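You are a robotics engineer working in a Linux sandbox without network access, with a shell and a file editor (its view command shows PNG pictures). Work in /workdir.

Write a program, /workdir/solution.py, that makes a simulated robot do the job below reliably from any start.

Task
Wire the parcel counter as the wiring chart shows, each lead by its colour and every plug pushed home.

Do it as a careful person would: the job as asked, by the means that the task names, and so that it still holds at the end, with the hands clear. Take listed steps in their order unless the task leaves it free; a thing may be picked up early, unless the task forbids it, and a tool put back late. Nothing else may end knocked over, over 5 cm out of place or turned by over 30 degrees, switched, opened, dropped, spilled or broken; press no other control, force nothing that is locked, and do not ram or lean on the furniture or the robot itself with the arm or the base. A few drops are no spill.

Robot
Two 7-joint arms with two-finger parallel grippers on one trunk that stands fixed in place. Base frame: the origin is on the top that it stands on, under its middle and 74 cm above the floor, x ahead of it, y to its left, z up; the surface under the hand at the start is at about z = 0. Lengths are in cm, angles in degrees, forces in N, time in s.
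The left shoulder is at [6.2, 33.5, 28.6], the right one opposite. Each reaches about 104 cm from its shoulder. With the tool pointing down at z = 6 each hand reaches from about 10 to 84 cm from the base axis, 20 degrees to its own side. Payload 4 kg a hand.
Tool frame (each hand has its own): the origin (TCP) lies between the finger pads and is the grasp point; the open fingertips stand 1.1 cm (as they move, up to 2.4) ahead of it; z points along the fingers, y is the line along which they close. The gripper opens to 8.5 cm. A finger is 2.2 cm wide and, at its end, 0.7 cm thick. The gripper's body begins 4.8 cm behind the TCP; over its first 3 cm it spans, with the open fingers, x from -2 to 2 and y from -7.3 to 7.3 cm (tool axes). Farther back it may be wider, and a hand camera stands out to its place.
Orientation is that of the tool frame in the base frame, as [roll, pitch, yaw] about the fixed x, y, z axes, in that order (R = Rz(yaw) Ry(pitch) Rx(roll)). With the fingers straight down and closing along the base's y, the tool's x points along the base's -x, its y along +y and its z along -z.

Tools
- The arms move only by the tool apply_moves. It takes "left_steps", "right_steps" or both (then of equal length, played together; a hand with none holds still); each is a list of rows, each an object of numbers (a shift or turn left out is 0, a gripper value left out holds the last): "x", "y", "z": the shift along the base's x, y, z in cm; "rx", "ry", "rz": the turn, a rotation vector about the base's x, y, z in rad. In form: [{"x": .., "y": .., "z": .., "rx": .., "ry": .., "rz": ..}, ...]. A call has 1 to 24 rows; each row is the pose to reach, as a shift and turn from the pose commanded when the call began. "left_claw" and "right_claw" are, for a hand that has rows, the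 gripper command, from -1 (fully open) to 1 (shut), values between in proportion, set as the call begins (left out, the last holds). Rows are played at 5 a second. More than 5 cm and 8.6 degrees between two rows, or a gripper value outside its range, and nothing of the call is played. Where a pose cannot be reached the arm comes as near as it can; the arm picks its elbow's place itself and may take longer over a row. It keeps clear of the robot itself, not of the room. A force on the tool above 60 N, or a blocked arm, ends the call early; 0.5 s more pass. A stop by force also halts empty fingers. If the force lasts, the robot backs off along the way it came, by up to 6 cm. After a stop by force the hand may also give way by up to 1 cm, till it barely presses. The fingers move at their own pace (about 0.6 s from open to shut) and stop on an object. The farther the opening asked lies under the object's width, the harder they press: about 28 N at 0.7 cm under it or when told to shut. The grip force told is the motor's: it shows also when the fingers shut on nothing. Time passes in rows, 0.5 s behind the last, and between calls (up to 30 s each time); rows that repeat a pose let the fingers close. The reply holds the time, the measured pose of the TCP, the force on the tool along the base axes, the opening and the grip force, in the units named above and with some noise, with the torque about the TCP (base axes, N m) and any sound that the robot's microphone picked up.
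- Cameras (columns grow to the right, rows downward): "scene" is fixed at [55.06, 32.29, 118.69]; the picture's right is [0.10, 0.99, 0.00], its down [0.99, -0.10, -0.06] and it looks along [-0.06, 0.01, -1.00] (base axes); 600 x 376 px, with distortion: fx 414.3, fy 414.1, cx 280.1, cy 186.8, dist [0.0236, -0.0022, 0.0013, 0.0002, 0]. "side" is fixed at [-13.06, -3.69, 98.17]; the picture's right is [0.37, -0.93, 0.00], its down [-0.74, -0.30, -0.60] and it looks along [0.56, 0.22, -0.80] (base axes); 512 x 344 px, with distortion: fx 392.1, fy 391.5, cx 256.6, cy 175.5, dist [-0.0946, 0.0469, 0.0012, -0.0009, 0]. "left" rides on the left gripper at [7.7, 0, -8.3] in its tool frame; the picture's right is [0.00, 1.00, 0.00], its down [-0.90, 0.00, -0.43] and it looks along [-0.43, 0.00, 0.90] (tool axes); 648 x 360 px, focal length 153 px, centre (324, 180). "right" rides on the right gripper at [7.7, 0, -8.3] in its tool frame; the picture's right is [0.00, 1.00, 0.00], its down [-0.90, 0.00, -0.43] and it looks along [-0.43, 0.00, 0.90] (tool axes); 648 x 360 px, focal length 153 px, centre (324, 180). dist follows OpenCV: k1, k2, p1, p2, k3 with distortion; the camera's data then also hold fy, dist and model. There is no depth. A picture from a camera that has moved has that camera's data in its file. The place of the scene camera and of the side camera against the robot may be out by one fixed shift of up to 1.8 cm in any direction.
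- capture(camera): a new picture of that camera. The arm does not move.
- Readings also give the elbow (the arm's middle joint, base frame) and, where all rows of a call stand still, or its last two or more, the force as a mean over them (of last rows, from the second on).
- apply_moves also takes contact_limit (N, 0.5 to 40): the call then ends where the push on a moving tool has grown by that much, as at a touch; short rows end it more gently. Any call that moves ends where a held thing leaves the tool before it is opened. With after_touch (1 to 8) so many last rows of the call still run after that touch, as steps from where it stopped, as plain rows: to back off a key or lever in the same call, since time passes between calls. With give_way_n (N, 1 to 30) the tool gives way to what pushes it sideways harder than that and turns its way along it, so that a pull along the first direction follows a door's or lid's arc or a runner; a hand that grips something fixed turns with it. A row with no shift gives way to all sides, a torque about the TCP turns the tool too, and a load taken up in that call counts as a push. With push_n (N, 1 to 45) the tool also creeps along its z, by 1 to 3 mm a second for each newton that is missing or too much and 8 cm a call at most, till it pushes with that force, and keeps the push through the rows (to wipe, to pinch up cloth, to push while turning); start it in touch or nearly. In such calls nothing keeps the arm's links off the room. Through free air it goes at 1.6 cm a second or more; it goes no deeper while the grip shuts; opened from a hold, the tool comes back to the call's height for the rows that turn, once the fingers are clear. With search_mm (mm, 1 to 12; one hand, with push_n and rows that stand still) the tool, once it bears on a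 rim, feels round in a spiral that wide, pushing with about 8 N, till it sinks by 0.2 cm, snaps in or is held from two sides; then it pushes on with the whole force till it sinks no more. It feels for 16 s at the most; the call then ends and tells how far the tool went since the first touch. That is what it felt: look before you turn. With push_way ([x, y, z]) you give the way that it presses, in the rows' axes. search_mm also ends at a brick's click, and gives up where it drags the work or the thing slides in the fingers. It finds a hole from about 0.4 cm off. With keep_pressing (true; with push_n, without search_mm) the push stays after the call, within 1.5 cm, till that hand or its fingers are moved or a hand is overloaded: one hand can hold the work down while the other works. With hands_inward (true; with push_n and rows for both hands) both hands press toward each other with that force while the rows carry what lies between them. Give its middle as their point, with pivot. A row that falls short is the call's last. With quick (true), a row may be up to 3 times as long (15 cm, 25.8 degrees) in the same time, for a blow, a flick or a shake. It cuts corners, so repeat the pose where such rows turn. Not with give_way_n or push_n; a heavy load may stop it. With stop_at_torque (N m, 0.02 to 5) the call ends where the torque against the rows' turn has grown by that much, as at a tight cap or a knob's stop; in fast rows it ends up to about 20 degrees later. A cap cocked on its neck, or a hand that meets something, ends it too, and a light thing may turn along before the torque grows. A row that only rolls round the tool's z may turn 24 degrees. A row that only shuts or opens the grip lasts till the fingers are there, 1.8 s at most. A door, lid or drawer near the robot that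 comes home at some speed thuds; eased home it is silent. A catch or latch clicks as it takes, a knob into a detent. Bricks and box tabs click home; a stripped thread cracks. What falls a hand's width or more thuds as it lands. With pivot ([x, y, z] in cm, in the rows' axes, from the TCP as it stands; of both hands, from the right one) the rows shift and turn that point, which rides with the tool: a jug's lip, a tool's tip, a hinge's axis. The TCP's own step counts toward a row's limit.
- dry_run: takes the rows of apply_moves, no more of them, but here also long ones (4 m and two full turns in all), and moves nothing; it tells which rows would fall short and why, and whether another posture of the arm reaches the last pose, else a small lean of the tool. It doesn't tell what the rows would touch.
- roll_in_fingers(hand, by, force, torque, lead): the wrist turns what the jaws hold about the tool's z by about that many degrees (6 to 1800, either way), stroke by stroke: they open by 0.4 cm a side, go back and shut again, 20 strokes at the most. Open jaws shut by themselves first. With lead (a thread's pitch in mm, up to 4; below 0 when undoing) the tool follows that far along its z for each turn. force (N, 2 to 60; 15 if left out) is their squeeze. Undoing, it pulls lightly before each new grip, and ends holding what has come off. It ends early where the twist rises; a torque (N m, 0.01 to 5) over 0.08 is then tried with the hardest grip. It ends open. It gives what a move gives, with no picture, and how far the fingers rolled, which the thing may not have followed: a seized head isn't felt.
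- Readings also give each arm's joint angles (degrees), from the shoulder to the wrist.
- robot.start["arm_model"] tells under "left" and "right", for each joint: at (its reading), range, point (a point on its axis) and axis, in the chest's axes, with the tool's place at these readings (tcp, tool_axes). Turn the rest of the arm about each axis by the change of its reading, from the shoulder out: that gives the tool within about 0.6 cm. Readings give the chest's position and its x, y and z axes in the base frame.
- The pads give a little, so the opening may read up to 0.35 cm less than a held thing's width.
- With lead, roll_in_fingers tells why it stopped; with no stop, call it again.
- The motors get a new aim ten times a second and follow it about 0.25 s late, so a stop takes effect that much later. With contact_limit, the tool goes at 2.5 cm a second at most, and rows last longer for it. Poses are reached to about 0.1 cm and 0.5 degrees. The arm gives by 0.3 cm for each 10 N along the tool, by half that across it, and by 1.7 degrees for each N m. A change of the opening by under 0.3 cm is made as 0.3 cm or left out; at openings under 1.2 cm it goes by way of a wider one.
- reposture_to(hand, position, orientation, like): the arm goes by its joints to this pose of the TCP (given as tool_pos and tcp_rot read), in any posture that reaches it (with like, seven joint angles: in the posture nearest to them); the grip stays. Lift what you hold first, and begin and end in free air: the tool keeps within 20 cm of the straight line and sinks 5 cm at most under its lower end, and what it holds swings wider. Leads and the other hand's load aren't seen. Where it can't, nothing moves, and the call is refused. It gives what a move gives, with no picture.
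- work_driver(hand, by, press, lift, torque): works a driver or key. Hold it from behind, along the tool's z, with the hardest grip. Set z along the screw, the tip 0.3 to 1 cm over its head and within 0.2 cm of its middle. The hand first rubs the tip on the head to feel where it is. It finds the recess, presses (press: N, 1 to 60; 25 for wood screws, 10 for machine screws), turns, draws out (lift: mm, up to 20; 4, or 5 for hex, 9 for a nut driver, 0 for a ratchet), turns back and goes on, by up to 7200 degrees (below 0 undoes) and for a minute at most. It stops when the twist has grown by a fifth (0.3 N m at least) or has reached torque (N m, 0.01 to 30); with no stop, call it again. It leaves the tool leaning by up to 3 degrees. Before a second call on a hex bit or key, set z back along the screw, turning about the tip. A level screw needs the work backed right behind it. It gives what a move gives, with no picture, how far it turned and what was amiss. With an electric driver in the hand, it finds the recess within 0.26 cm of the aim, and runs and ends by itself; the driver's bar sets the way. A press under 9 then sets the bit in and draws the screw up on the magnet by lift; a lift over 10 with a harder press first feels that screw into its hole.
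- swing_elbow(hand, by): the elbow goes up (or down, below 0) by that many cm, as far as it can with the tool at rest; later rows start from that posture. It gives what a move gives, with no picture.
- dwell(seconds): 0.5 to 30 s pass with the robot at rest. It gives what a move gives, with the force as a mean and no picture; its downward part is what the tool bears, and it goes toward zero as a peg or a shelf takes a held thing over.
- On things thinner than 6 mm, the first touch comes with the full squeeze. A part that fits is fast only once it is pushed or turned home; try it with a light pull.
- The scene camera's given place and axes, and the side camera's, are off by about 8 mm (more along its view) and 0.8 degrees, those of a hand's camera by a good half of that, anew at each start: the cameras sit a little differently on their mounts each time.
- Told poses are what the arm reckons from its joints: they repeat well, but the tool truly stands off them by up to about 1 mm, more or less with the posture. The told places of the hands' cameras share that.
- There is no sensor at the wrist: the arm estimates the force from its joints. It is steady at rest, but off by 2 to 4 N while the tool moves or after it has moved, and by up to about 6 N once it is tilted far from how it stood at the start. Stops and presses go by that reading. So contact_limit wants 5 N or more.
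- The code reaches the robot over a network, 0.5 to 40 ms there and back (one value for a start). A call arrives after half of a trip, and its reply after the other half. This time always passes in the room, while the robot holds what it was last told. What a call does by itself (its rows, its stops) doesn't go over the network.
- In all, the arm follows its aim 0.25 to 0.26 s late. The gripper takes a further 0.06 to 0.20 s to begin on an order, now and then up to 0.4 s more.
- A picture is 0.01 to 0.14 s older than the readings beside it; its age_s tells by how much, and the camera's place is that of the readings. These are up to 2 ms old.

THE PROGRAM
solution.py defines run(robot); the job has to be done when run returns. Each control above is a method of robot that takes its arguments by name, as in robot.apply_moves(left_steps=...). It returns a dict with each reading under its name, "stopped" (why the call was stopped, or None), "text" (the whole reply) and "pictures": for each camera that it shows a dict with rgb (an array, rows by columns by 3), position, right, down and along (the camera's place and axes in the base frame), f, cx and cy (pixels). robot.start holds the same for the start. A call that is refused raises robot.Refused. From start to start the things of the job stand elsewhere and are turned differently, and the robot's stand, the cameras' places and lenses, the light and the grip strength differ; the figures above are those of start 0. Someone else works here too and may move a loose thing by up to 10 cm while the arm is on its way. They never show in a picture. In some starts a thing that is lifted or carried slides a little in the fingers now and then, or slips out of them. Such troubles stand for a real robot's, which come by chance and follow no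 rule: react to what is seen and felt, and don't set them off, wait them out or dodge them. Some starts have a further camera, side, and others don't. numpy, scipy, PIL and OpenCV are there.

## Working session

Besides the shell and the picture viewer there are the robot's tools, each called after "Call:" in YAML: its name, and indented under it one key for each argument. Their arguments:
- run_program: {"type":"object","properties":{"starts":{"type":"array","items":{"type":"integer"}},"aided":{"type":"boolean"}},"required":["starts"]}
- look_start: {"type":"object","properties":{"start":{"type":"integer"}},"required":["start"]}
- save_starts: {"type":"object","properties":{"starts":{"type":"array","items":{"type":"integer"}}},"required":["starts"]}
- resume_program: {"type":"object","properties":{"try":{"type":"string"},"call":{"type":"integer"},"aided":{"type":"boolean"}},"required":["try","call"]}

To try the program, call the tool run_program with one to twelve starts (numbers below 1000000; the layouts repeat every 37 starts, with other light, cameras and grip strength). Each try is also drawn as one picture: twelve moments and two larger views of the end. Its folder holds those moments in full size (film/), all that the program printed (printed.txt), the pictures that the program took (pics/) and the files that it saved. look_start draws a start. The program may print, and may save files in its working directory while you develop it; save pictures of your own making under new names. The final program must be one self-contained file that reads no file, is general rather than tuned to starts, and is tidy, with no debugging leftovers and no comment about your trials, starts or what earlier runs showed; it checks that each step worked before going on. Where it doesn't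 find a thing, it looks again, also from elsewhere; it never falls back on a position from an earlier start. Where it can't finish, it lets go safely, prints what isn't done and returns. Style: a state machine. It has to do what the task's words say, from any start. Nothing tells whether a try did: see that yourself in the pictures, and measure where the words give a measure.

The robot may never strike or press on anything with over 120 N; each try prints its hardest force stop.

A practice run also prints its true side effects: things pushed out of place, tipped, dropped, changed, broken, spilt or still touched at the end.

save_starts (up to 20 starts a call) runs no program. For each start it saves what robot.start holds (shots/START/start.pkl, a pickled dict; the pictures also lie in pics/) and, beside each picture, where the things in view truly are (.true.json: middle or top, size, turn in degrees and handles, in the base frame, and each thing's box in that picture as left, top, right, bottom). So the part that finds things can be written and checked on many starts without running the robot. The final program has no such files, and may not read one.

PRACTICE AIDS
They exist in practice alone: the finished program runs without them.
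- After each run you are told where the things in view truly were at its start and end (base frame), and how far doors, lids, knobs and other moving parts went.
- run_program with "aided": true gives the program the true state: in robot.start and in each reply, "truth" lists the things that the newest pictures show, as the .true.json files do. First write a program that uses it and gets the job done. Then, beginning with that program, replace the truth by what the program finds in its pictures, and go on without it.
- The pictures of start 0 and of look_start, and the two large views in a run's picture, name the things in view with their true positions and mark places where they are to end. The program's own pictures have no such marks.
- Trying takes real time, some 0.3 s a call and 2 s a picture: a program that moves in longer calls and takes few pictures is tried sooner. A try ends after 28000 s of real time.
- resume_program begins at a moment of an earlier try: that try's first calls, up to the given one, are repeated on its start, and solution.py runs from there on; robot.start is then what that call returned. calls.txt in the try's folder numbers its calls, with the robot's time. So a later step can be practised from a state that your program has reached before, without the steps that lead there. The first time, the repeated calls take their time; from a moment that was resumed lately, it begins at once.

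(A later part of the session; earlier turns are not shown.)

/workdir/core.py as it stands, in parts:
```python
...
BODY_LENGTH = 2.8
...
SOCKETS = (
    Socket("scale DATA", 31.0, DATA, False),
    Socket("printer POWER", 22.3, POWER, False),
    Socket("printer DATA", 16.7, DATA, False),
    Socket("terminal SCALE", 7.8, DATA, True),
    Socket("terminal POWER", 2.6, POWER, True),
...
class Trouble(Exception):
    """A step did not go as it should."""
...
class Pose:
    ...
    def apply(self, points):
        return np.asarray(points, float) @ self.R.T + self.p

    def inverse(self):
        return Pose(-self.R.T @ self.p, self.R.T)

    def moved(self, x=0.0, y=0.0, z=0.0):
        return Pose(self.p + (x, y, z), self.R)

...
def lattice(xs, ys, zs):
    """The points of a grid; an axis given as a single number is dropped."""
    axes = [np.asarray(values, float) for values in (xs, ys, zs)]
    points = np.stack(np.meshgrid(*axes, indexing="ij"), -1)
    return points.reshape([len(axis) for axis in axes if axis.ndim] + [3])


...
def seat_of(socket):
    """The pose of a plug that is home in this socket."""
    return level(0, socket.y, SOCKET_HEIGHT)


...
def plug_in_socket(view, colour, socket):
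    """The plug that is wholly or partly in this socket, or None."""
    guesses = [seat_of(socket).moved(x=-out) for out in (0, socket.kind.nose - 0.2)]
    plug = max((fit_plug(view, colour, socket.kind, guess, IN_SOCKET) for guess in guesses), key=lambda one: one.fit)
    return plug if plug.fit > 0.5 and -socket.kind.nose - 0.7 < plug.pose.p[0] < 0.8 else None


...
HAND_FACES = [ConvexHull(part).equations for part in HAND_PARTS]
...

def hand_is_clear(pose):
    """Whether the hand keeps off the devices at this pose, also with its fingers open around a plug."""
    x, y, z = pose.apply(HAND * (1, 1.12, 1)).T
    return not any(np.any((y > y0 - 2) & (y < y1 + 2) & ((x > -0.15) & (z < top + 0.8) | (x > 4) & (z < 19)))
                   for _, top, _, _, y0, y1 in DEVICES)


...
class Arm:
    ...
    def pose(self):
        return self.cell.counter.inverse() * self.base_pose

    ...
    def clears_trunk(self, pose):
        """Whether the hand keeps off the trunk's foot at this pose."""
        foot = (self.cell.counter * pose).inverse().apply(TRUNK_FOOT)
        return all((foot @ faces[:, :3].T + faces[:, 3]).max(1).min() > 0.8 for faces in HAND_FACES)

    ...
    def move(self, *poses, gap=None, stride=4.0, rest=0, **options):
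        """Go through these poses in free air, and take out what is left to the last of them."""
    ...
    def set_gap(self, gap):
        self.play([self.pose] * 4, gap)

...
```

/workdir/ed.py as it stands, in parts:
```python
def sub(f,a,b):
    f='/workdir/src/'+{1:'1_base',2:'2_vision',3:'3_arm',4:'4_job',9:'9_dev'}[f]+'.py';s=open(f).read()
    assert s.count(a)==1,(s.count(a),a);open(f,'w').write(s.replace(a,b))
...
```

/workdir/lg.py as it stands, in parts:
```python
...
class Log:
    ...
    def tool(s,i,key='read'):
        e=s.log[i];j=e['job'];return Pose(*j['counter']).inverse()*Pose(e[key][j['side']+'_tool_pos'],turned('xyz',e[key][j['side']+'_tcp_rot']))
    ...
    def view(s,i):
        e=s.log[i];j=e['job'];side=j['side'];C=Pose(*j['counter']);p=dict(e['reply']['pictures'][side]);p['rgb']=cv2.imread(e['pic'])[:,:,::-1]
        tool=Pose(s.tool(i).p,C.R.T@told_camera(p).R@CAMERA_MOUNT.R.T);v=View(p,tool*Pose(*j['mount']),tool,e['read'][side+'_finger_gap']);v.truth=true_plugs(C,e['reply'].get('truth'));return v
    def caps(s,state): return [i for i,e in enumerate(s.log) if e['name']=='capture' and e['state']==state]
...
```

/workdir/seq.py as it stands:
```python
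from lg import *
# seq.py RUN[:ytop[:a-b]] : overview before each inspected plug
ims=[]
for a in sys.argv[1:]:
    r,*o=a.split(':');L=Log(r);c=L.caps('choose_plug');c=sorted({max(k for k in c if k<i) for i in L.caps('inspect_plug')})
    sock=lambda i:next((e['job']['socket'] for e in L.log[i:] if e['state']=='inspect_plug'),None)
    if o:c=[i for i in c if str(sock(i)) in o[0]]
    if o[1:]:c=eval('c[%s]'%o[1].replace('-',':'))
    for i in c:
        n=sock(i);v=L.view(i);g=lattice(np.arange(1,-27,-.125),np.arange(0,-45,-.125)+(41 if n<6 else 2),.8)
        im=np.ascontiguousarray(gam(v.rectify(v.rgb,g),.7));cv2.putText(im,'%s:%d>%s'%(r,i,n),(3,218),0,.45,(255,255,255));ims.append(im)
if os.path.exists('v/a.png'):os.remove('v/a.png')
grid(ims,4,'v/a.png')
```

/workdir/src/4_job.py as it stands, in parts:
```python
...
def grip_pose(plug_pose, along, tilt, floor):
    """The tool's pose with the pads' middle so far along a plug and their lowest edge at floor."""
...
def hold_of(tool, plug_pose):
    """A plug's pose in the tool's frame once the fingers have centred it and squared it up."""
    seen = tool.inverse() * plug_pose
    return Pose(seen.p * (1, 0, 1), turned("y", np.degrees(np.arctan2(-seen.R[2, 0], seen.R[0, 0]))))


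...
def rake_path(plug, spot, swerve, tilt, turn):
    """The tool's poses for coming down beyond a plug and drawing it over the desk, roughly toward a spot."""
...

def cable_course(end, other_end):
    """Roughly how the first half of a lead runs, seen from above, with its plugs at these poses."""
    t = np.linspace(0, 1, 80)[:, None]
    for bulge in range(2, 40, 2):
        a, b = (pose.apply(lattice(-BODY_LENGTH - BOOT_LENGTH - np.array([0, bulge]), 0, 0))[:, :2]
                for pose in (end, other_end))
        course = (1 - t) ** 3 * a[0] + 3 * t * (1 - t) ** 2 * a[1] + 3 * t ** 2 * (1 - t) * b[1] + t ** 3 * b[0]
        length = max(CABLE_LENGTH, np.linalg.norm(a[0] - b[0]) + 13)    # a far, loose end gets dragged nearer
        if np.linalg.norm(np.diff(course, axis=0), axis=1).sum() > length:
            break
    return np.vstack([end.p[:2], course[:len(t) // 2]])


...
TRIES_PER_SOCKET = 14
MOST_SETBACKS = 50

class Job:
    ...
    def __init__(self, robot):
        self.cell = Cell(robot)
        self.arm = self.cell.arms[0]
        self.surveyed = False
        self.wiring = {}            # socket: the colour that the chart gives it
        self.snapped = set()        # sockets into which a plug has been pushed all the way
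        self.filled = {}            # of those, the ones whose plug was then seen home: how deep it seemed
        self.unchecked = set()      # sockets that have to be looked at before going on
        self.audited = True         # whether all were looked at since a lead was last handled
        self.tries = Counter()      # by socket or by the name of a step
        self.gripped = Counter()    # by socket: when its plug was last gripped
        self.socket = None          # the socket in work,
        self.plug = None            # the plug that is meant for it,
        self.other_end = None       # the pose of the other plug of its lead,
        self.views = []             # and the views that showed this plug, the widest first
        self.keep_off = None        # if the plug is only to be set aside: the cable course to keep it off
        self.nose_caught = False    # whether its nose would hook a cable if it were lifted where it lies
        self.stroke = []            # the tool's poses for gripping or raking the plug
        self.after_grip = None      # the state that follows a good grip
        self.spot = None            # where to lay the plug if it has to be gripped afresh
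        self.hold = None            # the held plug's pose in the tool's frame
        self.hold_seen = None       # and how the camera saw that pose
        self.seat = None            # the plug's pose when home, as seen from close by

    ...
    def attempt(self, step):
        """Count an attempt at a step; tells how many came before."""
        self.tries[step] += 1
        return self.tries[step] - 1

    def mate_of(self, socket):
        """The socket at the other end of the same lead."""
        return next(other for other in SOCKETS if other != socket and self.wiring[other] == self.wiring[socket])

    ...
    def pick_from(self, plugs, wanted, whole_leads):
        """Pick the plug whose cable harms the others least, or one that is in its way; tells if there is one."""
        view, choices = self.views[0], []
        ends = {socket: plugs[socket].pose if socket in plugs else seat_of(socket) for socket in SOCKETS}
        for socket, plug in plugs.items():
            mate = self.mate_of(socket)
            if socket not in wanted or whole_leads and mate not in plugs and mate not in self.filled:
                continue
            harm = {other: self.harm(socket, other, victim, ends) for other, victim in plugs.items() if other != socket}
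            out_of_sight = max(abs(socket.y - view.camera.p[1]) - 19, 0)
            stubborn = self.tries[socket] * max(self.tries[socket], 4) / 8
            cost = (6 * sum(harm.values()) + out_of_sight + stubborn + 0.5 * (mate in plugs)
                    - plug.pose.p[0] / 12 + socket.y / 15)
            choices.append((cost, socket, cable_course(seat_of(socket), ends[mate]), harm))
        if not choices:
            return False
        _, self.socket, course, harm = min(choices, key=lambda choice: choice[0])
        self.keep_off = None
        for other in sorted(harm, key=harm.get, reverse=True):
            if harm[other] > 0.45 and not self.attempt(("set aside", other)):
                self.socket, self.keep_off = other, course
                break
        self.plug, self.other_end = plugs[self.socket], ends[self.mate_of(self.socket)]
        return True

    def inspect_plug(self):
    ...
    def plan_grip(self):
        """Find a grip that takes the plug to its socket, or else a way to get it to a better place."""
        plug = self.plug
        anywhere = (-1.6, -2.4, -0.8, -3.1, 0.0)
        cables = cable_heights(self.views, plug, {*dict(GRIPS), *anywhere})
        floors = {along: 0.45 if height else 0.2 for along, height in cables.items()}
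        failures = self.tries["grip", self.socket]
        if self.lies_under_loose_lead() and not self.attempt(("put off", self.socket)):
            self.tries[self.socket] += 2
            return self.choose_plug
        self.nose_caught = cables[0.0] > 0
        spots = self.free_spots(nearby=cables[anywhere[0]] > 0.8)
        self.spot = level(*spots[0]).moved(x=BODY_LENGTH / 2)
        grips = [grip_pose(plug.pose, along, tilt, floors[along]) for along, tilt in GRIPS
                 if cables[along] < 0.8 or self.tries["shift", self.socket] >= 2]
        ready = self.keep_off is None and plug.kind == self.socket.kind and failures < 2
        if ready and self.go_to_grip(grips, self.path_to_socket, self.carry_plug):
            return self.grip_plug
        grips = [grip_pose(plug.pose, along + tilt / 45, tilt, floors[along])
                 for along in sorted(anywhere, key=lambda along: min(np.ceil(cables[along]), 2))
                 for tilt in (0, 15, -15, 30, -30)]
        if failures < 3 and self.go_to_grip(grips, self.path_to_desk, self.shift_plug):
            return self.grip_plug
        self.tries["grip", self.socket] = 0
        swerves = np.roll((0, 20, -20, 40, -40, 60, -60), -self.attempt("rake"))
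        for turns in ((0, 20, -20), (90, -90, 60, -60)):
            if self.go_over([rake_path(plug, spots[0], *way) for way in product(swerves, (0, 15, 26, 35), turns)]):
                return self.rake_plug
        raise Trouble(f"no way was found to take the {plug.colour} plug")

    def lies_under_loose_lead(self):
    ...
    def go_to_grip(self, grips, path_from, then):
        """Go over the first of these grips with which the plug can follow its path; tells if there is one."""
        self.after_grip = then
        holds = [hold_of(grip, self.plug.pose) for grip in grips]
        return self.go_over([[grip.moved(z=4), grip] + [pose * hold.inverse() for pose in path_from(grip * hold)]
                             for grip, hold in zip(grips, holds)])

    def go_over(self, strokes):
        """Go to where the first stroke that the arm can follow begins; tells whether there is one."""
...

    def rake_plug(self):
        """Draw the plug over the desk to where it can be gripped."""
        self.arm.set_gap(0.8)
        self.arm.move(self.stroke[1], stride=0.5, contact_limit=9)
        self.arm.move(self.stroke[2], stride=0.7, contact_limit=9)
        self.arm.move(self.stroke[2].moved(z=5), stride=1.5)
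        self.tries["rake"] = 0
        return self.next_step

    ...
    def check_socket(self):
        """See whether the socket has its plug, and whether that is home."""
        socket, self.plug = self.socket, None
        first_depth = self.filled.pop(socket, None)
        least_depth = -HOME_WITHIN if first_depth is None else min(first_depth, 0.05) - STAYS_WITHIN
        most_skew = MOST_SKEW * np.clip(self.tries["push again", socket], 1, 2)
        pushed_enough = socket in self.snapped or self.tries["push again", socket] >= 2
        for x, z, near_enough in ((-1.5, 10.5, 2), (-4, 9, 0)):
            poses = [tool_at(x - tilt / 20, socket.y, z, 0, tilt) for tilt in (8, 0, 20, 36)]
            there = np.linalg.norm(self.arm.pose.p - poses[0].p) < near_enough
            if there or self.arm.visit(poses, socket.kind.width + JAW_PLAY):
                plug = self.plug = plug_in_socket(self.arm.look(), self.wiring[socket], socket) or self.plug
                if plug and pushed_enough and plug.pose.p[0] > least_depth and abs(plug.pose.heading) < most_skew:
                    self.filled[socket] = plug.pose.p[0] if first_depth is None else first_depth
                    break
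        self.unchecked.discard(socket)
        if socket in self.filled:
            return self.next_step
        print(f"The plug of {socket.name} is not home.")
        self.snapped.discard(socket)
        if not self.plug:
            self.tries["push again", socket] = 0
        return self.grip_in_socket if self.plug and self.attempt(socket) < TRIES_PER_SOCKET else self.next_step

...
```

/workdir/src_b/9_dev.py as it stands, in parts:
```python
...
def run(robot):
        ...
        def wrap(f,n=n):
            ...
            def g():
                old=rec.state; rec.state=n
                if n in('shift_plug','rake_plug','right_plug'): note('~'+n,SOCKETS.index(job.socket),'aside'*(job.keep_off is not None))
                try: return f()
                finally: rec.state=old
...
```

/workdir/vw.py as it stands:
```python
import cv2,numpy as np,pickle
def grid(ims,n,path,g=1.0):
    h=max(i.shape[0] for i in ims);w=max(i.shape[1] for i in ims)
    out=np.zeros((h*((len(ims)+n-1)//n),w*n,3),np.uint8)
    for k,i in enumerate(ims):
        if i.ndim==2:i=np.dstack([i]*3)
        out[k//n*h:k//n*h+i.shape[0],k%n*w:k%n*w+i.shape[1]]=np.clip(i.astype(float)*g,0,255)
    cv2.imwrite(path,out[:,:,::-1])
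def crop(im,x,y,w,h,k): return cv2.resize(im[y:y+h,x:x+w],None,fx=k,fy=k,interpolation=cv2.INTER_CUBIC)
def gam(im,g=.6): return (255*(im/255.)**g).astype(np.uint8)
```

View /workdir/v/a.png

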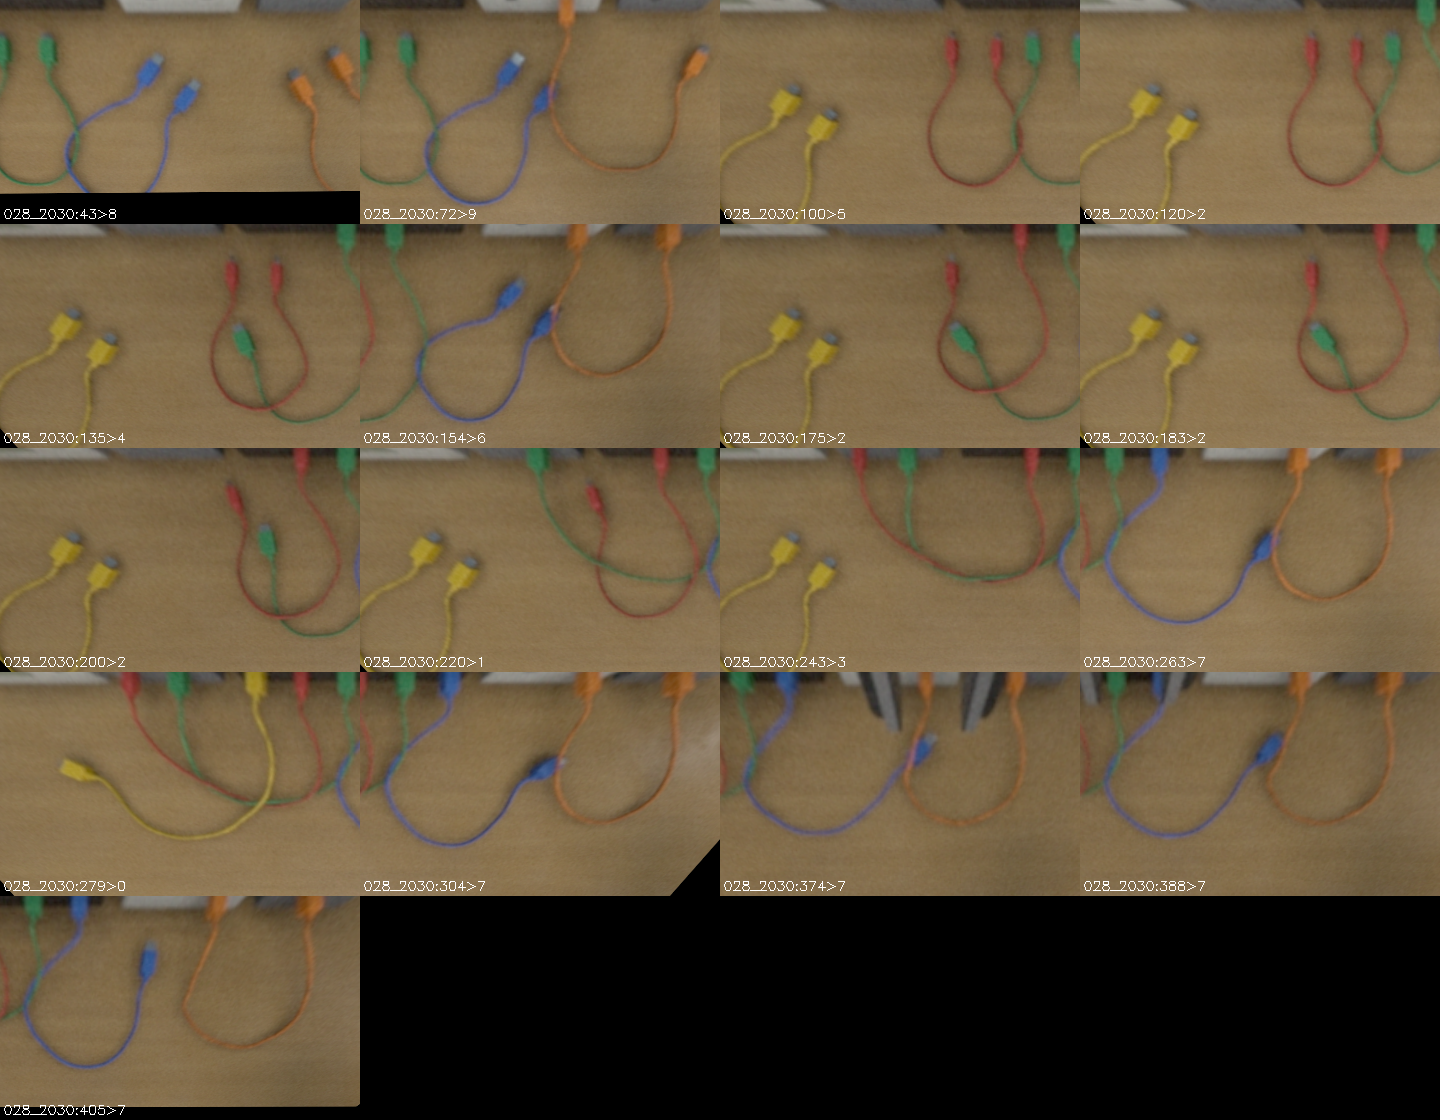

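```bash
cd /workdir && cat > t45.py <<'E'
from lg import *
for n in sys.argv[1:]:
    L=Log(n);print('==',n)
    for i in L.caps('check_socket'):
        e=L.log[i];s=e['job']['socket'];v=L.view(i);S=SOCKETS[s]
        p=plug_in_socket(v,WIRING[s],S)
        t=[q for q in v.truth if q.colour==WIRING[s]]
        t=min(t,key=lambda q:np.linalg.norm(q.pose.p-seat_of(S).p)) if t else None
        print(i,s,'tool',v.tool.p.round(1),'seen',p and (round(p.pose.p[0],2),round(p.pose.heading,1),round(p.fit,2)),'true',t and ((t.pose.p-seat_of(S).p).round(2).tolist(),round(t.pose.heading,1)))
E
python3 t45.py 028_2033 028_2030 | sed 's/np.float64//g'
```

```text
== 028_2033
77 9 tool [ -2.3 -33.9  10.5] seen ((-0.01), (-0.4), (0.96)) true ([0.08, 0.07, 0.0], (-0.1))
118 6 tool [-2.3 -7.7 10.5] seen ((0.07), (-0.4), (0.99)) true ([0.11, 0.03, 0.0], (-0.1))
137 7 tool [ -2.3 -17.2  10.5] seen ((-0.06), (-0.3), (0.96)) true ([0.1, 0.06, 0.0], (-0.1))
167 8 tool [ -2.4 -23.7  10.5] seen ((-0.01), (-0.1), (0.95)) true ([0.09, 0.1, 0.0], (-0.1))
207 5 tool [-2.4 -2.5 10.6] seen ((0.06), (-0.2), (1.0)) true ([0.04, 0.07, 0.0], (-0.1))
229 0 tool [-3.2 31.2 10.6] seen ((0.01), (-0.3), (0.93)) true ([0.15, 0.05, 0.0], (-0.1))
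264 2 tool [-2.3 16.7 10.6] seen ((0.01), (0.0), (1.0)) true ([0.13, 0.09, 0.0], (0.9))
278 2 tool [-1.8 16.7 10.6] seen None true ([-0.89, -0.26, -2.4], (28.9))
281 2 tool [-4.4 16.7  9.1] seen None true ([-0.89, -0.26, -2.4], (28.9))
284 0 tool [-2.5 31.  10.5] seen ((-0.03), (-0.4), (0.92)) true ([0.15, 0.05, 0.0], (-0.1))
287 5 tool [-1.9 -2.6 10.6] seen ((0.07), (-0.5), (1.0)) true ([0.11, 0.14, 0.0], (-0.1))
290 6 tool [-1.9 -7.8 10.6] seen ((0.08), (-0.0), (1.0)) true ([0.11, 0.03, 0.0], (-0.1))
296 7 tool [ -2.5 -17.3  10.5] seen ((-0.05), (-0.8), (0.95)) true ([0.1, 0.06, 0.0], (-0.1))
301 8 tool [ -2.5 -23.6  10.5] seen ((-0.02), (-0.3), (0.96)) true ([0.09, 0.1, 0.0], (-0.1))
309 9 tool [ -1.9 -34.   10.5] seen ((-0.01), (0.2), (0.96)) true ([0.08, 0.07, 0.0], (-0.1))
351 3 tool [-2.1  7.8 10.7] seen ((0.04), (-0.2), (0.87)) true ([0.12, 0.06, 0.0], (-0.1))
370 1 tool [-2.2 22.3 10.7] seen ((-0.03), (-0.4), (1.0)) true ([0.16, 0.06, 0.0], (-0.1))
563 2 tool [-1.9 16.7 10.5] seen ((0.02), (-1.5), (1.0)) true ([0.13, 0.05, 0.0], (-1.1))
602 4 tool [-2.7  2.8 10.8] seen ((-0.62), (-3.8), (1.0)) true ([-1.01, -0.84, -0.1], (-56.1))
605 4 tool [-4.4  2.7  9. ] seen ((-0.65), (-3.4), (0.86)) true ([-1.01, -0.84, -0.1], (-56.1))
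615 4 tool [-2.3  2.8 10.3] seen ((-0.01), (-0.3), (1.0)) true ([-0.99, -1.25, 0.0], (-79.1))
616 4 tool [-2.3  2.8 10.3] seen ((-0.0), (0.1), (1.0)) true ([-0.99, -1.25, 0.0], (-79.1))
619 3 tool [-1.9  7.8 10.5] seen ((-0.29), (0.4), (0.9)) true ([-0.09, 0.01, -0.1], (0.9))
622 3 tool [-4.4  7.9  9. ] seen ((-0.31), (0.5), (0.93)) true ([-0.09, 0.01, -0.1], (0.9))
634 3 tool [-2.2  7.9 10.2] seen ((-0.01), (0.2), (0.87)) true ([0.12, 0.06, 0.0], (-0.1))
638 3 tool [-4.4  7.8  8.9] seen ((-0.04), (-0.1), (0.88)) true ([0.12, 0.06, 0.0], (-0.1))
650 3 tool [-2.2  7.8 10.1] seen ((-0.02), (-0.2), (0.92)) true ([0.12, 0.06, 0.0], (-0.1))
654 2 tool [-1.9 16.7 10.5] seen ((-0.28), (8.6), (1.0)) true ([-0.24, -0.05, 0.0], (9.9))
657 2 tool [-4.4 16.8  9. ] seen ((-0.28), (8.6), (1.0)) true ([-0.24, -0.05, 0.0], (9.9))
669 2 tool [-2.2 16.5 10.2] seen ((0.04), (0.4), (1.0)) true ([0.13, 0.09, 0.0], (0.9))
673 2 tool [-4.4 16.7  9. ] seen ((0.01), (0.3), (1.0)) true ([0.13, 0.09, 0.0], (0.9))
676 1 tool [-2.  22.3 10.5] seen ((-0.03), (-0.1), (1.0)) true ([0.16, 0.06, 0.0], (-0.1))
679 0 tool [-2.5 31.  10.5] seen ((0.0), (0.4), (0.93)) true ([0.15, 0.05, 0.0], (-0.1))
682 5 tool [-1.9 -2.6 10.5] seen ((0.0), (-0.4), (1.0)) true ([0.11, 0.14, 0.0], (-0.1))
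685 6 tool [-1.9 -7.8 10.5] seen ((0.08), (-0.9), (1.0)) true ([0.11, 0.03, 0.0], (-0.1))
688 7 tool [ -1.9 -17.3  10.4] seen ((-0.07), (-0.0), (0.97)) true ([0.1, 0.06, 0.0], (-0.1))
691 8 tool [ -1.9 -23.7  10.5] seen ((-0.06), (-0.1), (0.95)) true ([0.09, 0.1, 0.0], (-0.1))
694 9 tool [ -1.9 -34.   10.4] seen ((-0.05), (-0.0), (0.96)) true ([0.08, 0.07, 0.0], (-0.1))
695 9 tool [ -1.9 -34.   10.4] seen ((-0.02), (-0.1), (0.96)) true ([0.08, 0.07, 0.0], (-0.1))
698 8 tool [ -2.  -23.7  10.4] seen ((-0.04), (0.3), (0.95)) true ([0.09, 0.1, 0.0], (-0.1))
701 7 tool [ -1.9 -17.2  10.4] seen ((-0.04), (-0.2), (1.0)) true ([0.1, 0.06, 0.0], (-0.1))
704 6 tool [-2.  -7.7 10.5] seen ((0.04), (-0.9), (1.0)) true ([0.11, 0.03, 0.0], (-0.1))
707 5 tool [-1.9 -2.6 10.4] seen ((0.0), (-0.1), (1.0)) true ([0.11, 0.14, 0.0], (-0.1))
710 4 tool [-1.9  2.7 10.4] seen ((-0.02), (-0.7), (1.0)) true ([-0.97, -1.24, 0.0], (-78.1))
713 3 tool [-1.9  7.8 10.4] seen ((-0.01), (-0.1), (0.8)) true ([0.12, 0.06, 0.0], (-0.1))
716 1 tool [-1.9 22.3 10.5] seen ((-0.01), (0.0), (1.0)) true ([0.16, 0.06, 0.0], (-0.1))
719 0 tool [-2.5 31.  10.5] seen ((-0.03), (-0.1), (0.92)) true ([0.15, 0.05, 0.0], (-0.1))
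== 028_2030
66 8 tool [ -2.4 -23.6  10.4] seen ((-0.07), (-0.9), (0.88)) true ([0.07, 0.13, 0.0], (-0.0))
88 9 tool [ -2.4 -34.   10.5] seen ((0.0), (-1.0), (0.94)) true ([0.06, 0.11, 0.0], (-0.0))
117 5 tool [-2.2 -2.6 10.6] seen ((0.16), (-0.5), (1.0)) true ([-0.01, 0.1, 0.0], (-0.0))
151 4 tool [-2.1  2.7 10.6] seen ((0.22), (-0.1), (0.98)) true ([0.02, 0.06, 0.0], (-0.0))
172 6 tool [-2.6 -7.7 10.4] seen ((0.16), (0.0), (0.86)) true ([0.0, 0.14, -0.1], (-0.0))
217 2 tool [-2.4 16.8 10.7] seen ((0.08), (-0.1), (1.0)) true ([0.07, 0.11, 0.0], (-0.0))
237 1 tool [-2.5 22.4 10.6] seen ((0.03), (-0.8), (1.0)) true ([0.09, 0.09, 0.0], (-0.0))
260 3 tool [-2.4  7.9 10.5] seen ((0.17), (0.1), (0.67)) true ([0.07, 0.1, 0.0], (-0.0))
298 0 tool [-3.2 31.1 10.4] seen ((-0.04), (1.3), (0.77)) true ([0.08, 0.09, 0.0], (-0.0))
333 6 tool [-1.9 -7.7 10.5] seen ((0.13), (-0.2), (1.0)) true ([0.0, 0.14, -0.1], (-0.0))
336 7 tool [ -1.9 -17.2  10.5] seen None true ([0.0, 9.64, -0.1], (-0.0))
339 7 tool [ -4.4 -17.3   9. ] seen None true ([0.0, 9.64, -0.1], (-0.0))
358 6 tool [-1.9 -7.9 10.4] seen ((0.16), (-0.2), (0.97)) true ([0.0, 0.14, -0.1], (-0.0))
361 7 tool [ -1.9 -17.4  10.5] seen None true ([0.0, 9.64, -0.1], (-0.0))
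364 7 tool [ -4.4 -17.4   9. ] seen None true ([0.0, 9.64, -0.1], (-0.0))
422 7 tool [ -2.5 -17.2  10.2] seen ((-0.65), (-0.9), (0.96)) true ([-0.57, 0.15, -0.1], (-1.0))
425 7 tool [ -4.4 -17.3   9. ] seen ((-0.62), (-1.7), (1.0)) true ([-0.57, 0.15, -0.1], (-1.0))
437 7 tool [ -2.5 -17.2  10.1] seen ((-0.24), (-0.1), (0.96)) true ([-0.14, 0.02, -0.1], (-0.0))
440 7 tool [ -4.4 -17.3   9. ] seen ((-0.21), (-0.2), (0.94)) true ([-0.14, 0.02, -0.1], (-0.0))
450 7 tool [ -2.4 -17.3  10.2] seen ((-0.05), (-0.6), (0.88)) true ([0.07, 0.1, 0.0], (-0.0))
451 7 tool [ -2.4 -17.3  10.2] seen ((-0.07), (-0.6), (0.9)) true ([0.07, 0.1, 0.0], (-0.0))
454 8 tool [ -1.9 -23.7  10.5] seen ((-0.24), (-2.9), (0.88)) true ([-0.22, 0.15, -0.1], (-6.0))
457 8 tool [ -4.4 -23.7   9. ] seen ((-0.29), (-3.0), (0.84)) true ([-0.22, 0.15, -0.1], (-6.0))
469 8 tool [ -2.1 -23.6   9.9] seen ((-0.09), (-0.2), (0.91)) true ([-0.0, 0.06, 0.0], (-0.0))
472 8 tool [ -4.5 -23.7   9. ] seen ((-0.07), (0.4), (0.9)) true ([-0.0, 0.06, 0.0], (-0.0))
484 8 tool [ -2.1 -23.6   9.9] seen ((-0.07), (0.3), (0.9)) true ([-0.0, 0.06, 0.0], (-0.0))
487 9 tool [ -2.  -34.   10.4] seen ((-0.04), (-0.4), (0.95)) true ([0.06, 0.11, 0.0], (-0.0))
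490 6 tool [-1.9 -7.8 10.4] seen ((0.14), (-0.9), (1.0)) true ([0.0, 0.12, 0.0], (-1.0))
493 5 tool [-1.9 -2.6 10.4] seen ((0.17), (-0.5), (1.0)) true ([0.06, 0.17, 0.0], (-0.0))
496 4 tool [-1.9  2.6 10.4] seen ((0.12), (1.8), (0.77)) true ([0.02, 0.06, 0.0], (-0.0))
499 4 tool [-4.4  2.6  9. ] seen ((0.27), (-1.5), (0.65)) true ([0.02, 0.06, 0.0], (-0.0))
511 4 tool [-2.   2.7 10. ] seen ((0.16), (-0.7), (1.0)) true ([0.02, 0.06, 0.0], (-0.0))
514 4 tool [-4.4  2.6  9. ] seen ((0.25), (0.4), (0.65)) true ([0.02, 0.06, 0.0], (-0.0))
526 4 tool [-2.   2.7 10.1] seen ((0.19), (-1.4), (0.98)) true ([0.02, 0.06, 0.0], (-0.0))
529 3 tool [-1.9  7.8 10.4] seen ((0.19), (-0.7), (0.67)) true ([0.07, 0.1, 0.0], (-0.0))
532 2 tool [-1.9 16.7 10.4] seen ((0.09), (0.6), (1.0)) true ([0.07, 0.11, 0.0], (-0.0))
535 1 tool [-2.  22.3 10.5] seen ((0.05), (0.0), (1.0)) true ([0.09, 0.09, 0.0], (-0.0))
538 0 tool [-2.6 31.  10.5] seen ((-0.06), (1.3), (0.7)) true ([0.08, 0.09, 0.0], (-0.0))
539 0 tool [-2.6 31.  10.5] seen ((-0.04), (0.9), (0.76)) true ([0.08, 0.09, 0.0], (-0.0))
542 1 tool [-1.9 22.3 10.4] seen ((-0.0), (0.2), (1.0)) true ([0.09, 0.09, 0.0], (-0.0))
545 2 tool [-1.9 16.7 10.4] seen ((0.04), (0.0), (0.96)) true ([0.07, 0.11, 0.0], (-0.0))
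548 3 tool [-1.9  7.8 10.5] seen ((0.18), (-0.6), (0.64)) true ([0.07, 0.1, 0.0], (-0.0))
551 4 tool [-1.9  2.5 10.5] seen ((0.18), (-1.6), (0.81)) true ([0.02, 0.06, 0.0], (-0.0))
554 5 tool [-2.  -2.7 10.5] seen ((0.16), (-0.8), (1.0)) true ([0.06, 0.17, 0.0], (-0.0))
557 6 tool [-2.  -7.8 10.5] seen ((0.18), (-1.0), (1.0)) true ([0.0, 0.12, 0.0], (-1.0))
560 7 tool [ -2.  -17.3  10.5] seen ((-0.05), (-0.2), (0.88)) true ([0.07, 0.1, 0.0], (-0.0))
563 8 tool [ -1.9 -23.7  10.4] seen ((-0.09), (-1.1), (0.87)) true ([-0.0, 0.06, 0.0], (-0.0))
566 9 tool [ -2.  -34.   10.5] seen ((0.03), (0.1), (0.94)) true ([0.06, 0.11, 0.0], (-0.0))
```

```bash
cd /workdir && rm -rf src_b && cp -r src src_b && cat ed.py rs.py mk.sh && cat > e2.py <<'E'
from ed import *
sub(4,'''def cable_course(end''','''def tow_path(plug, along, tilt):
    """The tool's poses for coming down on a plug's cable and drawing the plug back by it."""
    start = grip_pose(plug.pose.moved(z=0.2 - plug.pose.p[2]), along, tilt, 0.08)
    return [start.moved(z=4), start, start.moved(*plug.pose.R @ (-5, 0, 0.4))]


def cable_course(end''')
sub(4,'''        self.views = []             # and the views''','''        self.neighbours = []        # the poses of all the other plugs,
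        self.views = []             # and the views''')
sub(4,'''        self.plug, self.other_end = plugs[self.socket], ends[self.mate_of(self.socket)]
''','''        self.plug, self.other_end = plugs[self.socket], ends[self.mate_of(self.socket)]
        self.neighbours = [ends[other] for other in (*plugs, *self.filled) if other != self.socket]
''')
sub(4,'''        if ready and self.go_to_grip(grips, self.path_to_socket, self.carry_plug):''','''        if ready and self.go_to_grip(filter(self.has_room, grips), self.path_to_socket, self.carry_plug):''')
sub(4,'''        if failures < 3 and self.go_to_grip(grips, self.path_to_desk, self.shift_plug):
            return self.grip_plug
        self.tries["grip", self.socket] = 0
        swerves = np.roll((0, 20, -20, 40, -40, 60, -60), -self.attempt("rake"))
        for turns in ((0, 20, -20), (90, -90, 60, -60)):
            if self.go_over([rake_path(plug, spots[0], *way) for way in product(swerves, (0, 15, 26, 35), turns)]):
                return self.rake_plug
        raise Trouble(f"no way was found to take the {plug.colour} plug")
''','''        if failures < 3 and self.go_to_grip(filter(self.has_room, grips), self.path_to_desk, self.shift_plug):
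            return self.grip_plug
        self.tries["grip", self.socket] = 0
        return self.plan_drag

    def plan_drag(self):
        """Find a way to drag a plug that can't be gripped where it lies."""
        plug, spot = self.plug, self.spot.p - (BODY_LENGTH / 2, 0, 0)
        tows = [tow_path(plug, *way) for way in product((-4.9, -5.8), (0, 15, 30))]
        off_the_trunk = np.linalg.norm(self.cell.counter.apply(tows[0][-1].p)) > 13
        if off_the_trunk and self.attempt(("drag", self.socket)) % 2 == 0:
            if self.go_over([tow for tow in tows if self.has_room(tow[1])]):
                return self.tow_plug
        swerves = np.roll((0, 20, -20, 40, -40, 60, -60), -self.attempt("rake"))
        for turns in ((0, 20, -20), (90, -90, 60, -60)):
            rakes = [rake_path(plug, spot, *way) for way in product(swerves, (0, 15, 26, 35), turns)]
            if self.go_over([rake for rake in rakes if self.has_room(rake[1])]):
                return self.rake_plug
        self.attempt(("no way", self.socket))
        raise Trouble(f"no way was found to take the {plug.colour} plug")

    def has_room(self, tool):
        """Whether the fingers keep off the other plugs at this pose, or have no other way left."""
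        body = lattice(np.linspace(-BODY_LENGTH - 0.4, 0, 7), (-0.6, 0.6), 0.5).reshape(-1, 3)
        return self.tries["no way", self.socket] or all(
            clearance((tool.inverse() * pose).apply(body), HAND_FACES[0]) > 0 for pose in self.neighbours)
''')
sub(4,'''        holds = [hold_of(grip, self.plug.pose) for grip in grips]
        return self.go_over([[grip.moved(z=4), grip] + [pose * hold.inverse() for pose in path_from(grip * hold)]
                             for grip, hold in zip(grips, holds)])''','''        holds = {grip: hold_of(grip, self.plug.pose) for grip in grips}
        return self.go_over([[grip.moved(z=4), grip] + [pose * hold.inverse() for pose in path_from(grip * hold)]
                             for grip, hold in holds.items()])''')
sub(4,'''    def rake_plug(self):''','''    def tow_plug(self):
        """Draw the plug out of a tight place by its cable."""
        self.arm.move(self.stroke[1], stride=0.5, contact_limit=9)
        self.arm.set_gap(0)
        self.arm.move(self.stroke[2], stride=0.7, contact_limit=6)
        return self.let_go

    def rake_plug(self):''')
sub(4,'''        return self.grip_in_socket if self.plug and self.attempt(socket) < TRIES_PER_SOCKET else self.next_step''','''        return self.grip_in_socket if self.plug and self.tries["push again", socket] < MOST_PUSHES else self.next_step''')
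sub(4,'''MOST_SETBACKS = 50''','''MOST_PUSHES = 7
MOST_SETBACKS = 50''')
sub(3,'''        return all((foot @ faces[:, :3].T + faces[:, 3]).max(1).min() > 0.8 for faces in HAND_FACES)''','''        return all(clearance(foot, faces) > 0.8 for faces in HAND_FACES)''')
sub(3,'''def hand_is_clear(pose):''','''def clearance(points, faces):
    """How far the nearest of these points lies outside a convex body with these faces."""
    return (points @ faces[:, :3].T + faces[:, 3]).max(1).min()


def hand_is_clear(pose):''')
sub(9,"'rake_plug',","'rake_plug','tow_plug',")
E
python3 e2.py && ./mk.sh && python3 lg.py 028_2033 262 314 | cut -c1-150
```

```text
def sub(f,a,b):
    f='/workdir/src/'+{1:'1_base',2:'2_vision',3:'3_arm',4:'4_job',9:'9_dev'}[f]+'.py';s=open(f).read()
    assert s.count(a)==1,(s.count(a),a);open(f,'w').write(s.replace(a,b))
def span(f,a,z,b):
    f='/workdir/src/'+{1:'1_base',2:'2_vision',3:'3_arm',4:'4_job',9:'9_dev'}[f]+'.py';s=open(f).read()
    assert s.count(a)==1,(s.count(a),a);i=s.index(a);j=s.index(z,i+1);open(f,'w').write(s[:i]+b+s[j:])
# rs.py RUN i : build solution.py that resumes the job before log entry i (a state reached from next_step)
from lg import *
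import os
L=Log(sys.argv[1]);i=int(sys.argv[2]);j=L.log[i]['job'];os.system('./mk.sh')
l=lambda x:[np.asarray(a).tolist() for a in x]
open('solution.py','a').write(f'''
def _RESUME(job):
    job.cell.counter=Pose(*{l(j['counter'])});job.surveyed=True;job.wiring=dict(zip(SOCKETS,{WIRING}))
    for a,m in zip(job.cell.arms,{[m and l(m) for m in j['mounts']]}):
        if m:a.mount,a.calibrated=Pose(*m),True
        if a.side=={j['side']!r}:job.arm=a
    job.filled={{SOCKETS[k]:0.03 for k in {j['filled']}}};job.snapped=set(job.filled);job.audited=False
    job.locate_counter=job.next_step
    {sys.argv[3] if len(sys.argv)>3 else ''}
''')
print(''.join(open(L.dir+'/calls.txt').readlines()[i-2:i+2]),[e['name'] for e in L.log[i-2:i+2]])
#!/bin/sh
# usage: mk.sh [final]
cd /workdir; cat src/1_base.py src/2_vision.py src/3_arm.py src/4_job.py > core.py
if [ "$1" = final ]; then cp core.py solution.py; else cat core.py src/9_dev.py > solution.py; fi
python3 -c "import ast;ast.parse(open('/workdir/solution.py').read())"
262 l let_go 2 apply {'left_steps': 4, 'left_claw': 0.36} [-1.82 16.7   5.15] h0 F [-1.  1.  0.] 2.69   
263 l let_go 2 apply {'left_steps': 6} [-2.29 16.65 10.6 ] h0 F [ 0.  0. -1.] 2.69   
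264 l check_socket 2 captu {}
266 l choose_plug 2 apply {'left_steps': 4, 'left_claw': 0.29} [-7.97 14.55 19.94] h-0 F [ 0. -1. -0.] 2.96   
267 l choose_plug 2 captu {}
269 l inspect_plug 4 apply {'left_steps': 6, 'left_claw': 0.48} [-4.01 17.74  7.97] h-5 F [-1. -1.  0.] 2.16   
270 l inspect_plug 4 captu {}
272 l plan_grip 4 apply {'left_steps': 4} [-3.11 17.86  6.83] h-14 F [-0.  0. -2.] 2.16   
273 l grip_plug 4 apply {'left_steps': 9, 'contact_limit': 9} [-3.17 17.84  4.82] h-14 F [ 1. -0. -0.] 2.21 stopped in row 7 (left hand): the force on
274 l let_go 4 apply {'left_steps': 4, 'left_claw': 0.48} [-3.16 17.82  4.93] h-14 F [ 0. -0. -0.] 2.16   
275 l let_go 4 apply {'left_steps': 6} [-4.14 17.98 10.36] h-14 F [ 1. -0. -1.] 2.16   
277 l check_socket 2 apply {'left_steps': 4, 'left_claw': 0.36} [-1.85 16.72 10.61] h0 F [ 1. -1.  0.] 2.69   
278 l check_socket 2 captu {}
280 l check_socket 2 apply {'left_steps': 2, 'left_claw': 0.36} [-4.35 16.7   9.08] h-0 F [ 0. -0. -1.] 2.69   
281 l check_socket 2 captu {}
283 l check_socket 0 apply {'left_steps': 5, 'left_claw': 0.36} [-2.45 31.04 10.51] h-0 F [ 0. -0. -1.] 2.69   
284 l check_socket 0 captu {}
286 l check_socket 5 apply {'left_steps': 10, 'left_claw': 0.36} [-1.86 -2.64 10.59] h0 F [ 0.  0. -0.] 2.69   
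287 l check_socket 5 captu {}
289 l check_socket 6 apply {'left_steps': 3, 'left_claw': 0.41} [-1.88 -7.8  10.63] h0 F [ 0. -0. -1.] 2.69   
290 l check_socket 6 captu {}
294 l check_socket 7 apply {'left_steps': 4, 'left_claw': 0.41} [ -2.44 -17.32  10.63] h0 F [-0. -0. -0.] 2.69   
295 l check_socket 7 apply {'left_steps': 2} [ -2.54 -17.32  10.47] h0 F [ 1.  0. -1.] 2.69   
296 l check_socket 7 captu {}
300 l check_socket 8 apply {'left_steps': 3, 'left_claw': 0.41} [ -2.5  -23.64  10.51] h0 F [ 2.  1. -1.] 2.69   
301 l check_socket 8 captu {}
306 l check_socket 9 apply {'left_steps': 5} [ -6.05 -23.65  27.96] h0 F [ 0. -0.  0.] 2.69   
307 l check_socket 9 repos {} [ -5.95 -29.12  27.99] h-0 F [ 1. -0. -1.] 2.69   
308 l check_socket 9 apply {'left_steps': 6, 'left_claw': 0.41} [ -1.91 -33.98  10.53] h0 F [ 1. -0. -0.] 2.69   
309 l check_socket 9 captu {}
311 l choose_plug 9 apply {'left_steps': 14, 'left_claw': 0.29} [-8.05 14.62 19.99] h-0 F [ 0. -0.  0.] 3.0   
312 l choose_plug 9 captu {}
```

```bash
cd /workdir && python3 rs.py 028_2033 265
```

```text
264 373.8 s apply_moves
265 373.8 s capture
266 374.1 s dry_run
267 375.6 s apply_moves
 ['apply_moves', 'capture', 'dry_run', 'apply_moves']
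```

Call:
resume_program:
  try: "028_start2033"
  call: 265
  aided: true

```text
start 2033: the program ran to its end; ended at 588 s after 207 calls; force stops 0; side effects: none; picture: runs/029_start2033/film.png
truly, at the start (base frame, cm): yellow lead middle [70.0, 61.1, 0.3]; yellow plug middle [75.9, 52.0, 0.6], turned -162.0 degrees; yellow plug middle [70.5, 50.3, 0.6], turned -162.0 degrees; red lead middle [47.7, 46.8, 0.3]; red plug middle [58.2, 44.5, 0.7], turned -116.0 degrees; red plug middle [55.8, 39.6, 0.7], turned -121.0 degrees; green lead middle [40.4, 38.3, 0.4]; green plug middle [51.3, 35.3, 0.6], turned -118.0 degrees; green plug middle [47.8, 30.9, 0.6], turned -120.0 degrees; blue lead middle [34.6, 26.3, 0.3]; blue plug middle [42.4, 18.3, 0.7], turned -148.0 degrees; blue plug middle [37.5, 15.8, 0.7], turned -151.0 degrees; orange lead middle [21.5, 13.3, 0.3]; orange plug middle [32.5, 13.6, 0.7], turned -104.0 degrees; orange plug middle [31.2, 8.1, 0.7], turned -104.0 degrees
truly, at the end (base frame, cm): yellow lead middle [63.4, 47.5, 1.6]; yellow plug middle [79.3, 50.8, 3.0], turned -135.0 degrees; yellow plug middle [62.9, 34.4, 3.0], turned -135.0 degrees; red lead middle [60.5, 46.0, 1.2]; red plug middle [73.2, 44.6, 3.0], turned -135.0 degrees; red plug middle [59.2, 30.7, 3.1], turned -135.0 degrees; green lead middle [55.3, 40.8, 1.3]; green plug middle [69.2, 40.7, 3.0], turned -135.0 degrees; green plug middle [55.6, 27.1, 3.0], turned -135.0 degrees; blue lead middle [41.3, 27.5, 1.3]; blue plug middle [52.0, 23.2, 3.0], turned -135.0 degrees; blue plug middle [45.3, 16.5, 3.0], turned -135.0 degrees; orange lead middle [29.4, 15.6, 1.3]; orange plug middle [40.8, 12.0, 3.0], turned -135.0 degrees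; orange plug middle [33.5, 4.7, 3.0], turned -135.0 degrees
6 notes; [207] Every plug is home. (369 s real)
```

```bash
cd /workdir && python3 lg.py 029_2033; python3 seq.py 029_2033; python3 lg.py 029_2033 0 40 | cut -c1-150
```

```text
== 029_2033
[9] grip_plug: stopped in row 8 (left hand): the force on the tool changed by as much as was asked; the commanded pose now lies on the
[18] The plug of printer DATA is not home.
[64] ~tow_plug 4 aside
[80] ~shift_plug 4 
[135] ~shift_plug 1 
[207] Every plug is home.
1 l choose_plug None apply {'left_steps': 4, 'left_claw': 0.29} [-8.07 14.6  20.03] h-0 F [ 1.  1. -0.] 2.96   
2 l choose_plug None captu {}
4 l inspect_plug 4 apply {'left_steps': 6, 'left_claw': 0.48} [-4.05 17.82  7.98] h-6 F [-1. -1.  0.] 2.16   
5 l inspect_plug 4 captu {}
7 l plan_grip 4 apply {'left_steps': 6} [-4.65 18.3   7.05] h-15 F [-1.  1. -2.] 2.16   
8 l grip_plug 4 apply {'left_steps': 8, 'contact_limit': 9} [-5.05 18.38  3.38] h-15 F [-4. -0. -1.] 2.21 stopped in row 8 (left hand): the force on t
9 l let_go 4 apply {'left_steps': 4, 'left_claw': 0.48} [-5.04 18.38  3.35] h-15 F [-4. -0. -2.] 2.21   
10 l let_go 4 apply {'left_steps': 6} [-6.27 18.77  8.63] h-15 F [ 1.  0. -2.] 2.16   ['heard: pop']
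11 l let_go 4 apply {'left_steps': 2} [-6.75 18.78  8.36] h-15 F [ 1.  0. -1.] 2.16   
13 l check_socket 2 apply {'left_steps': 6, 'left_claw': 0.36} [-1.94 16.67 10.49] h-0 F [-0. -0.  0.] 2.69   
14 l check_socket 2 captu {}
16 l check_socket 2 apply {'left_steps': 2, 'left_claw': 0.36} [-4.5  16.64  9.02] h-0 F [ 1. -1. -1.] 2.69   
17 l check_socket 2 captu {}
19 l check_socket 0 apply {'left_steps': 5, 'left_claw': 0.36} [-2.57 30.99 10.47] h-0 F [-1.  1. -1.] 2.69   
20 l check_socket 0 captu {}
22 l check_socket 5 apply {'left_steps': 10, 'left_claw': 0.36} [-2.04 -2.65 10.46] h0 F [ 1.  0. -2.] 2.69   
23 l check_socket 5 apply {'left_steps': 2} [-1.88 -2.57 10.46] h0 F [ 1. -0. -2.] 2.69   
24 l check_socket 5 captu {}
26 l check_socket 6 apply {'left_steps': 3, 'left_claw': 0.41} [-1.84 -7.75 10.53] h0 F [ 0. -1.  0.] 2.69   
27 l check_socket 6 captu {}
31 l check_socket 7 apply {'left_steps': 4, 'left_claw': 0.41} [ -2.46 -17.27  10.56] h-0 F [ 0. -0.  0.] 2.69   
32 l check_socket 7 captu {}
36 l check_socket 8 apply {'left_steps': 3, 'left_claw': 0.41} [ -2.45 -23.69  10.52] h-0 F [ 1.  0. -1.] 2.69   
37 l check_socket 8 captu {}
```

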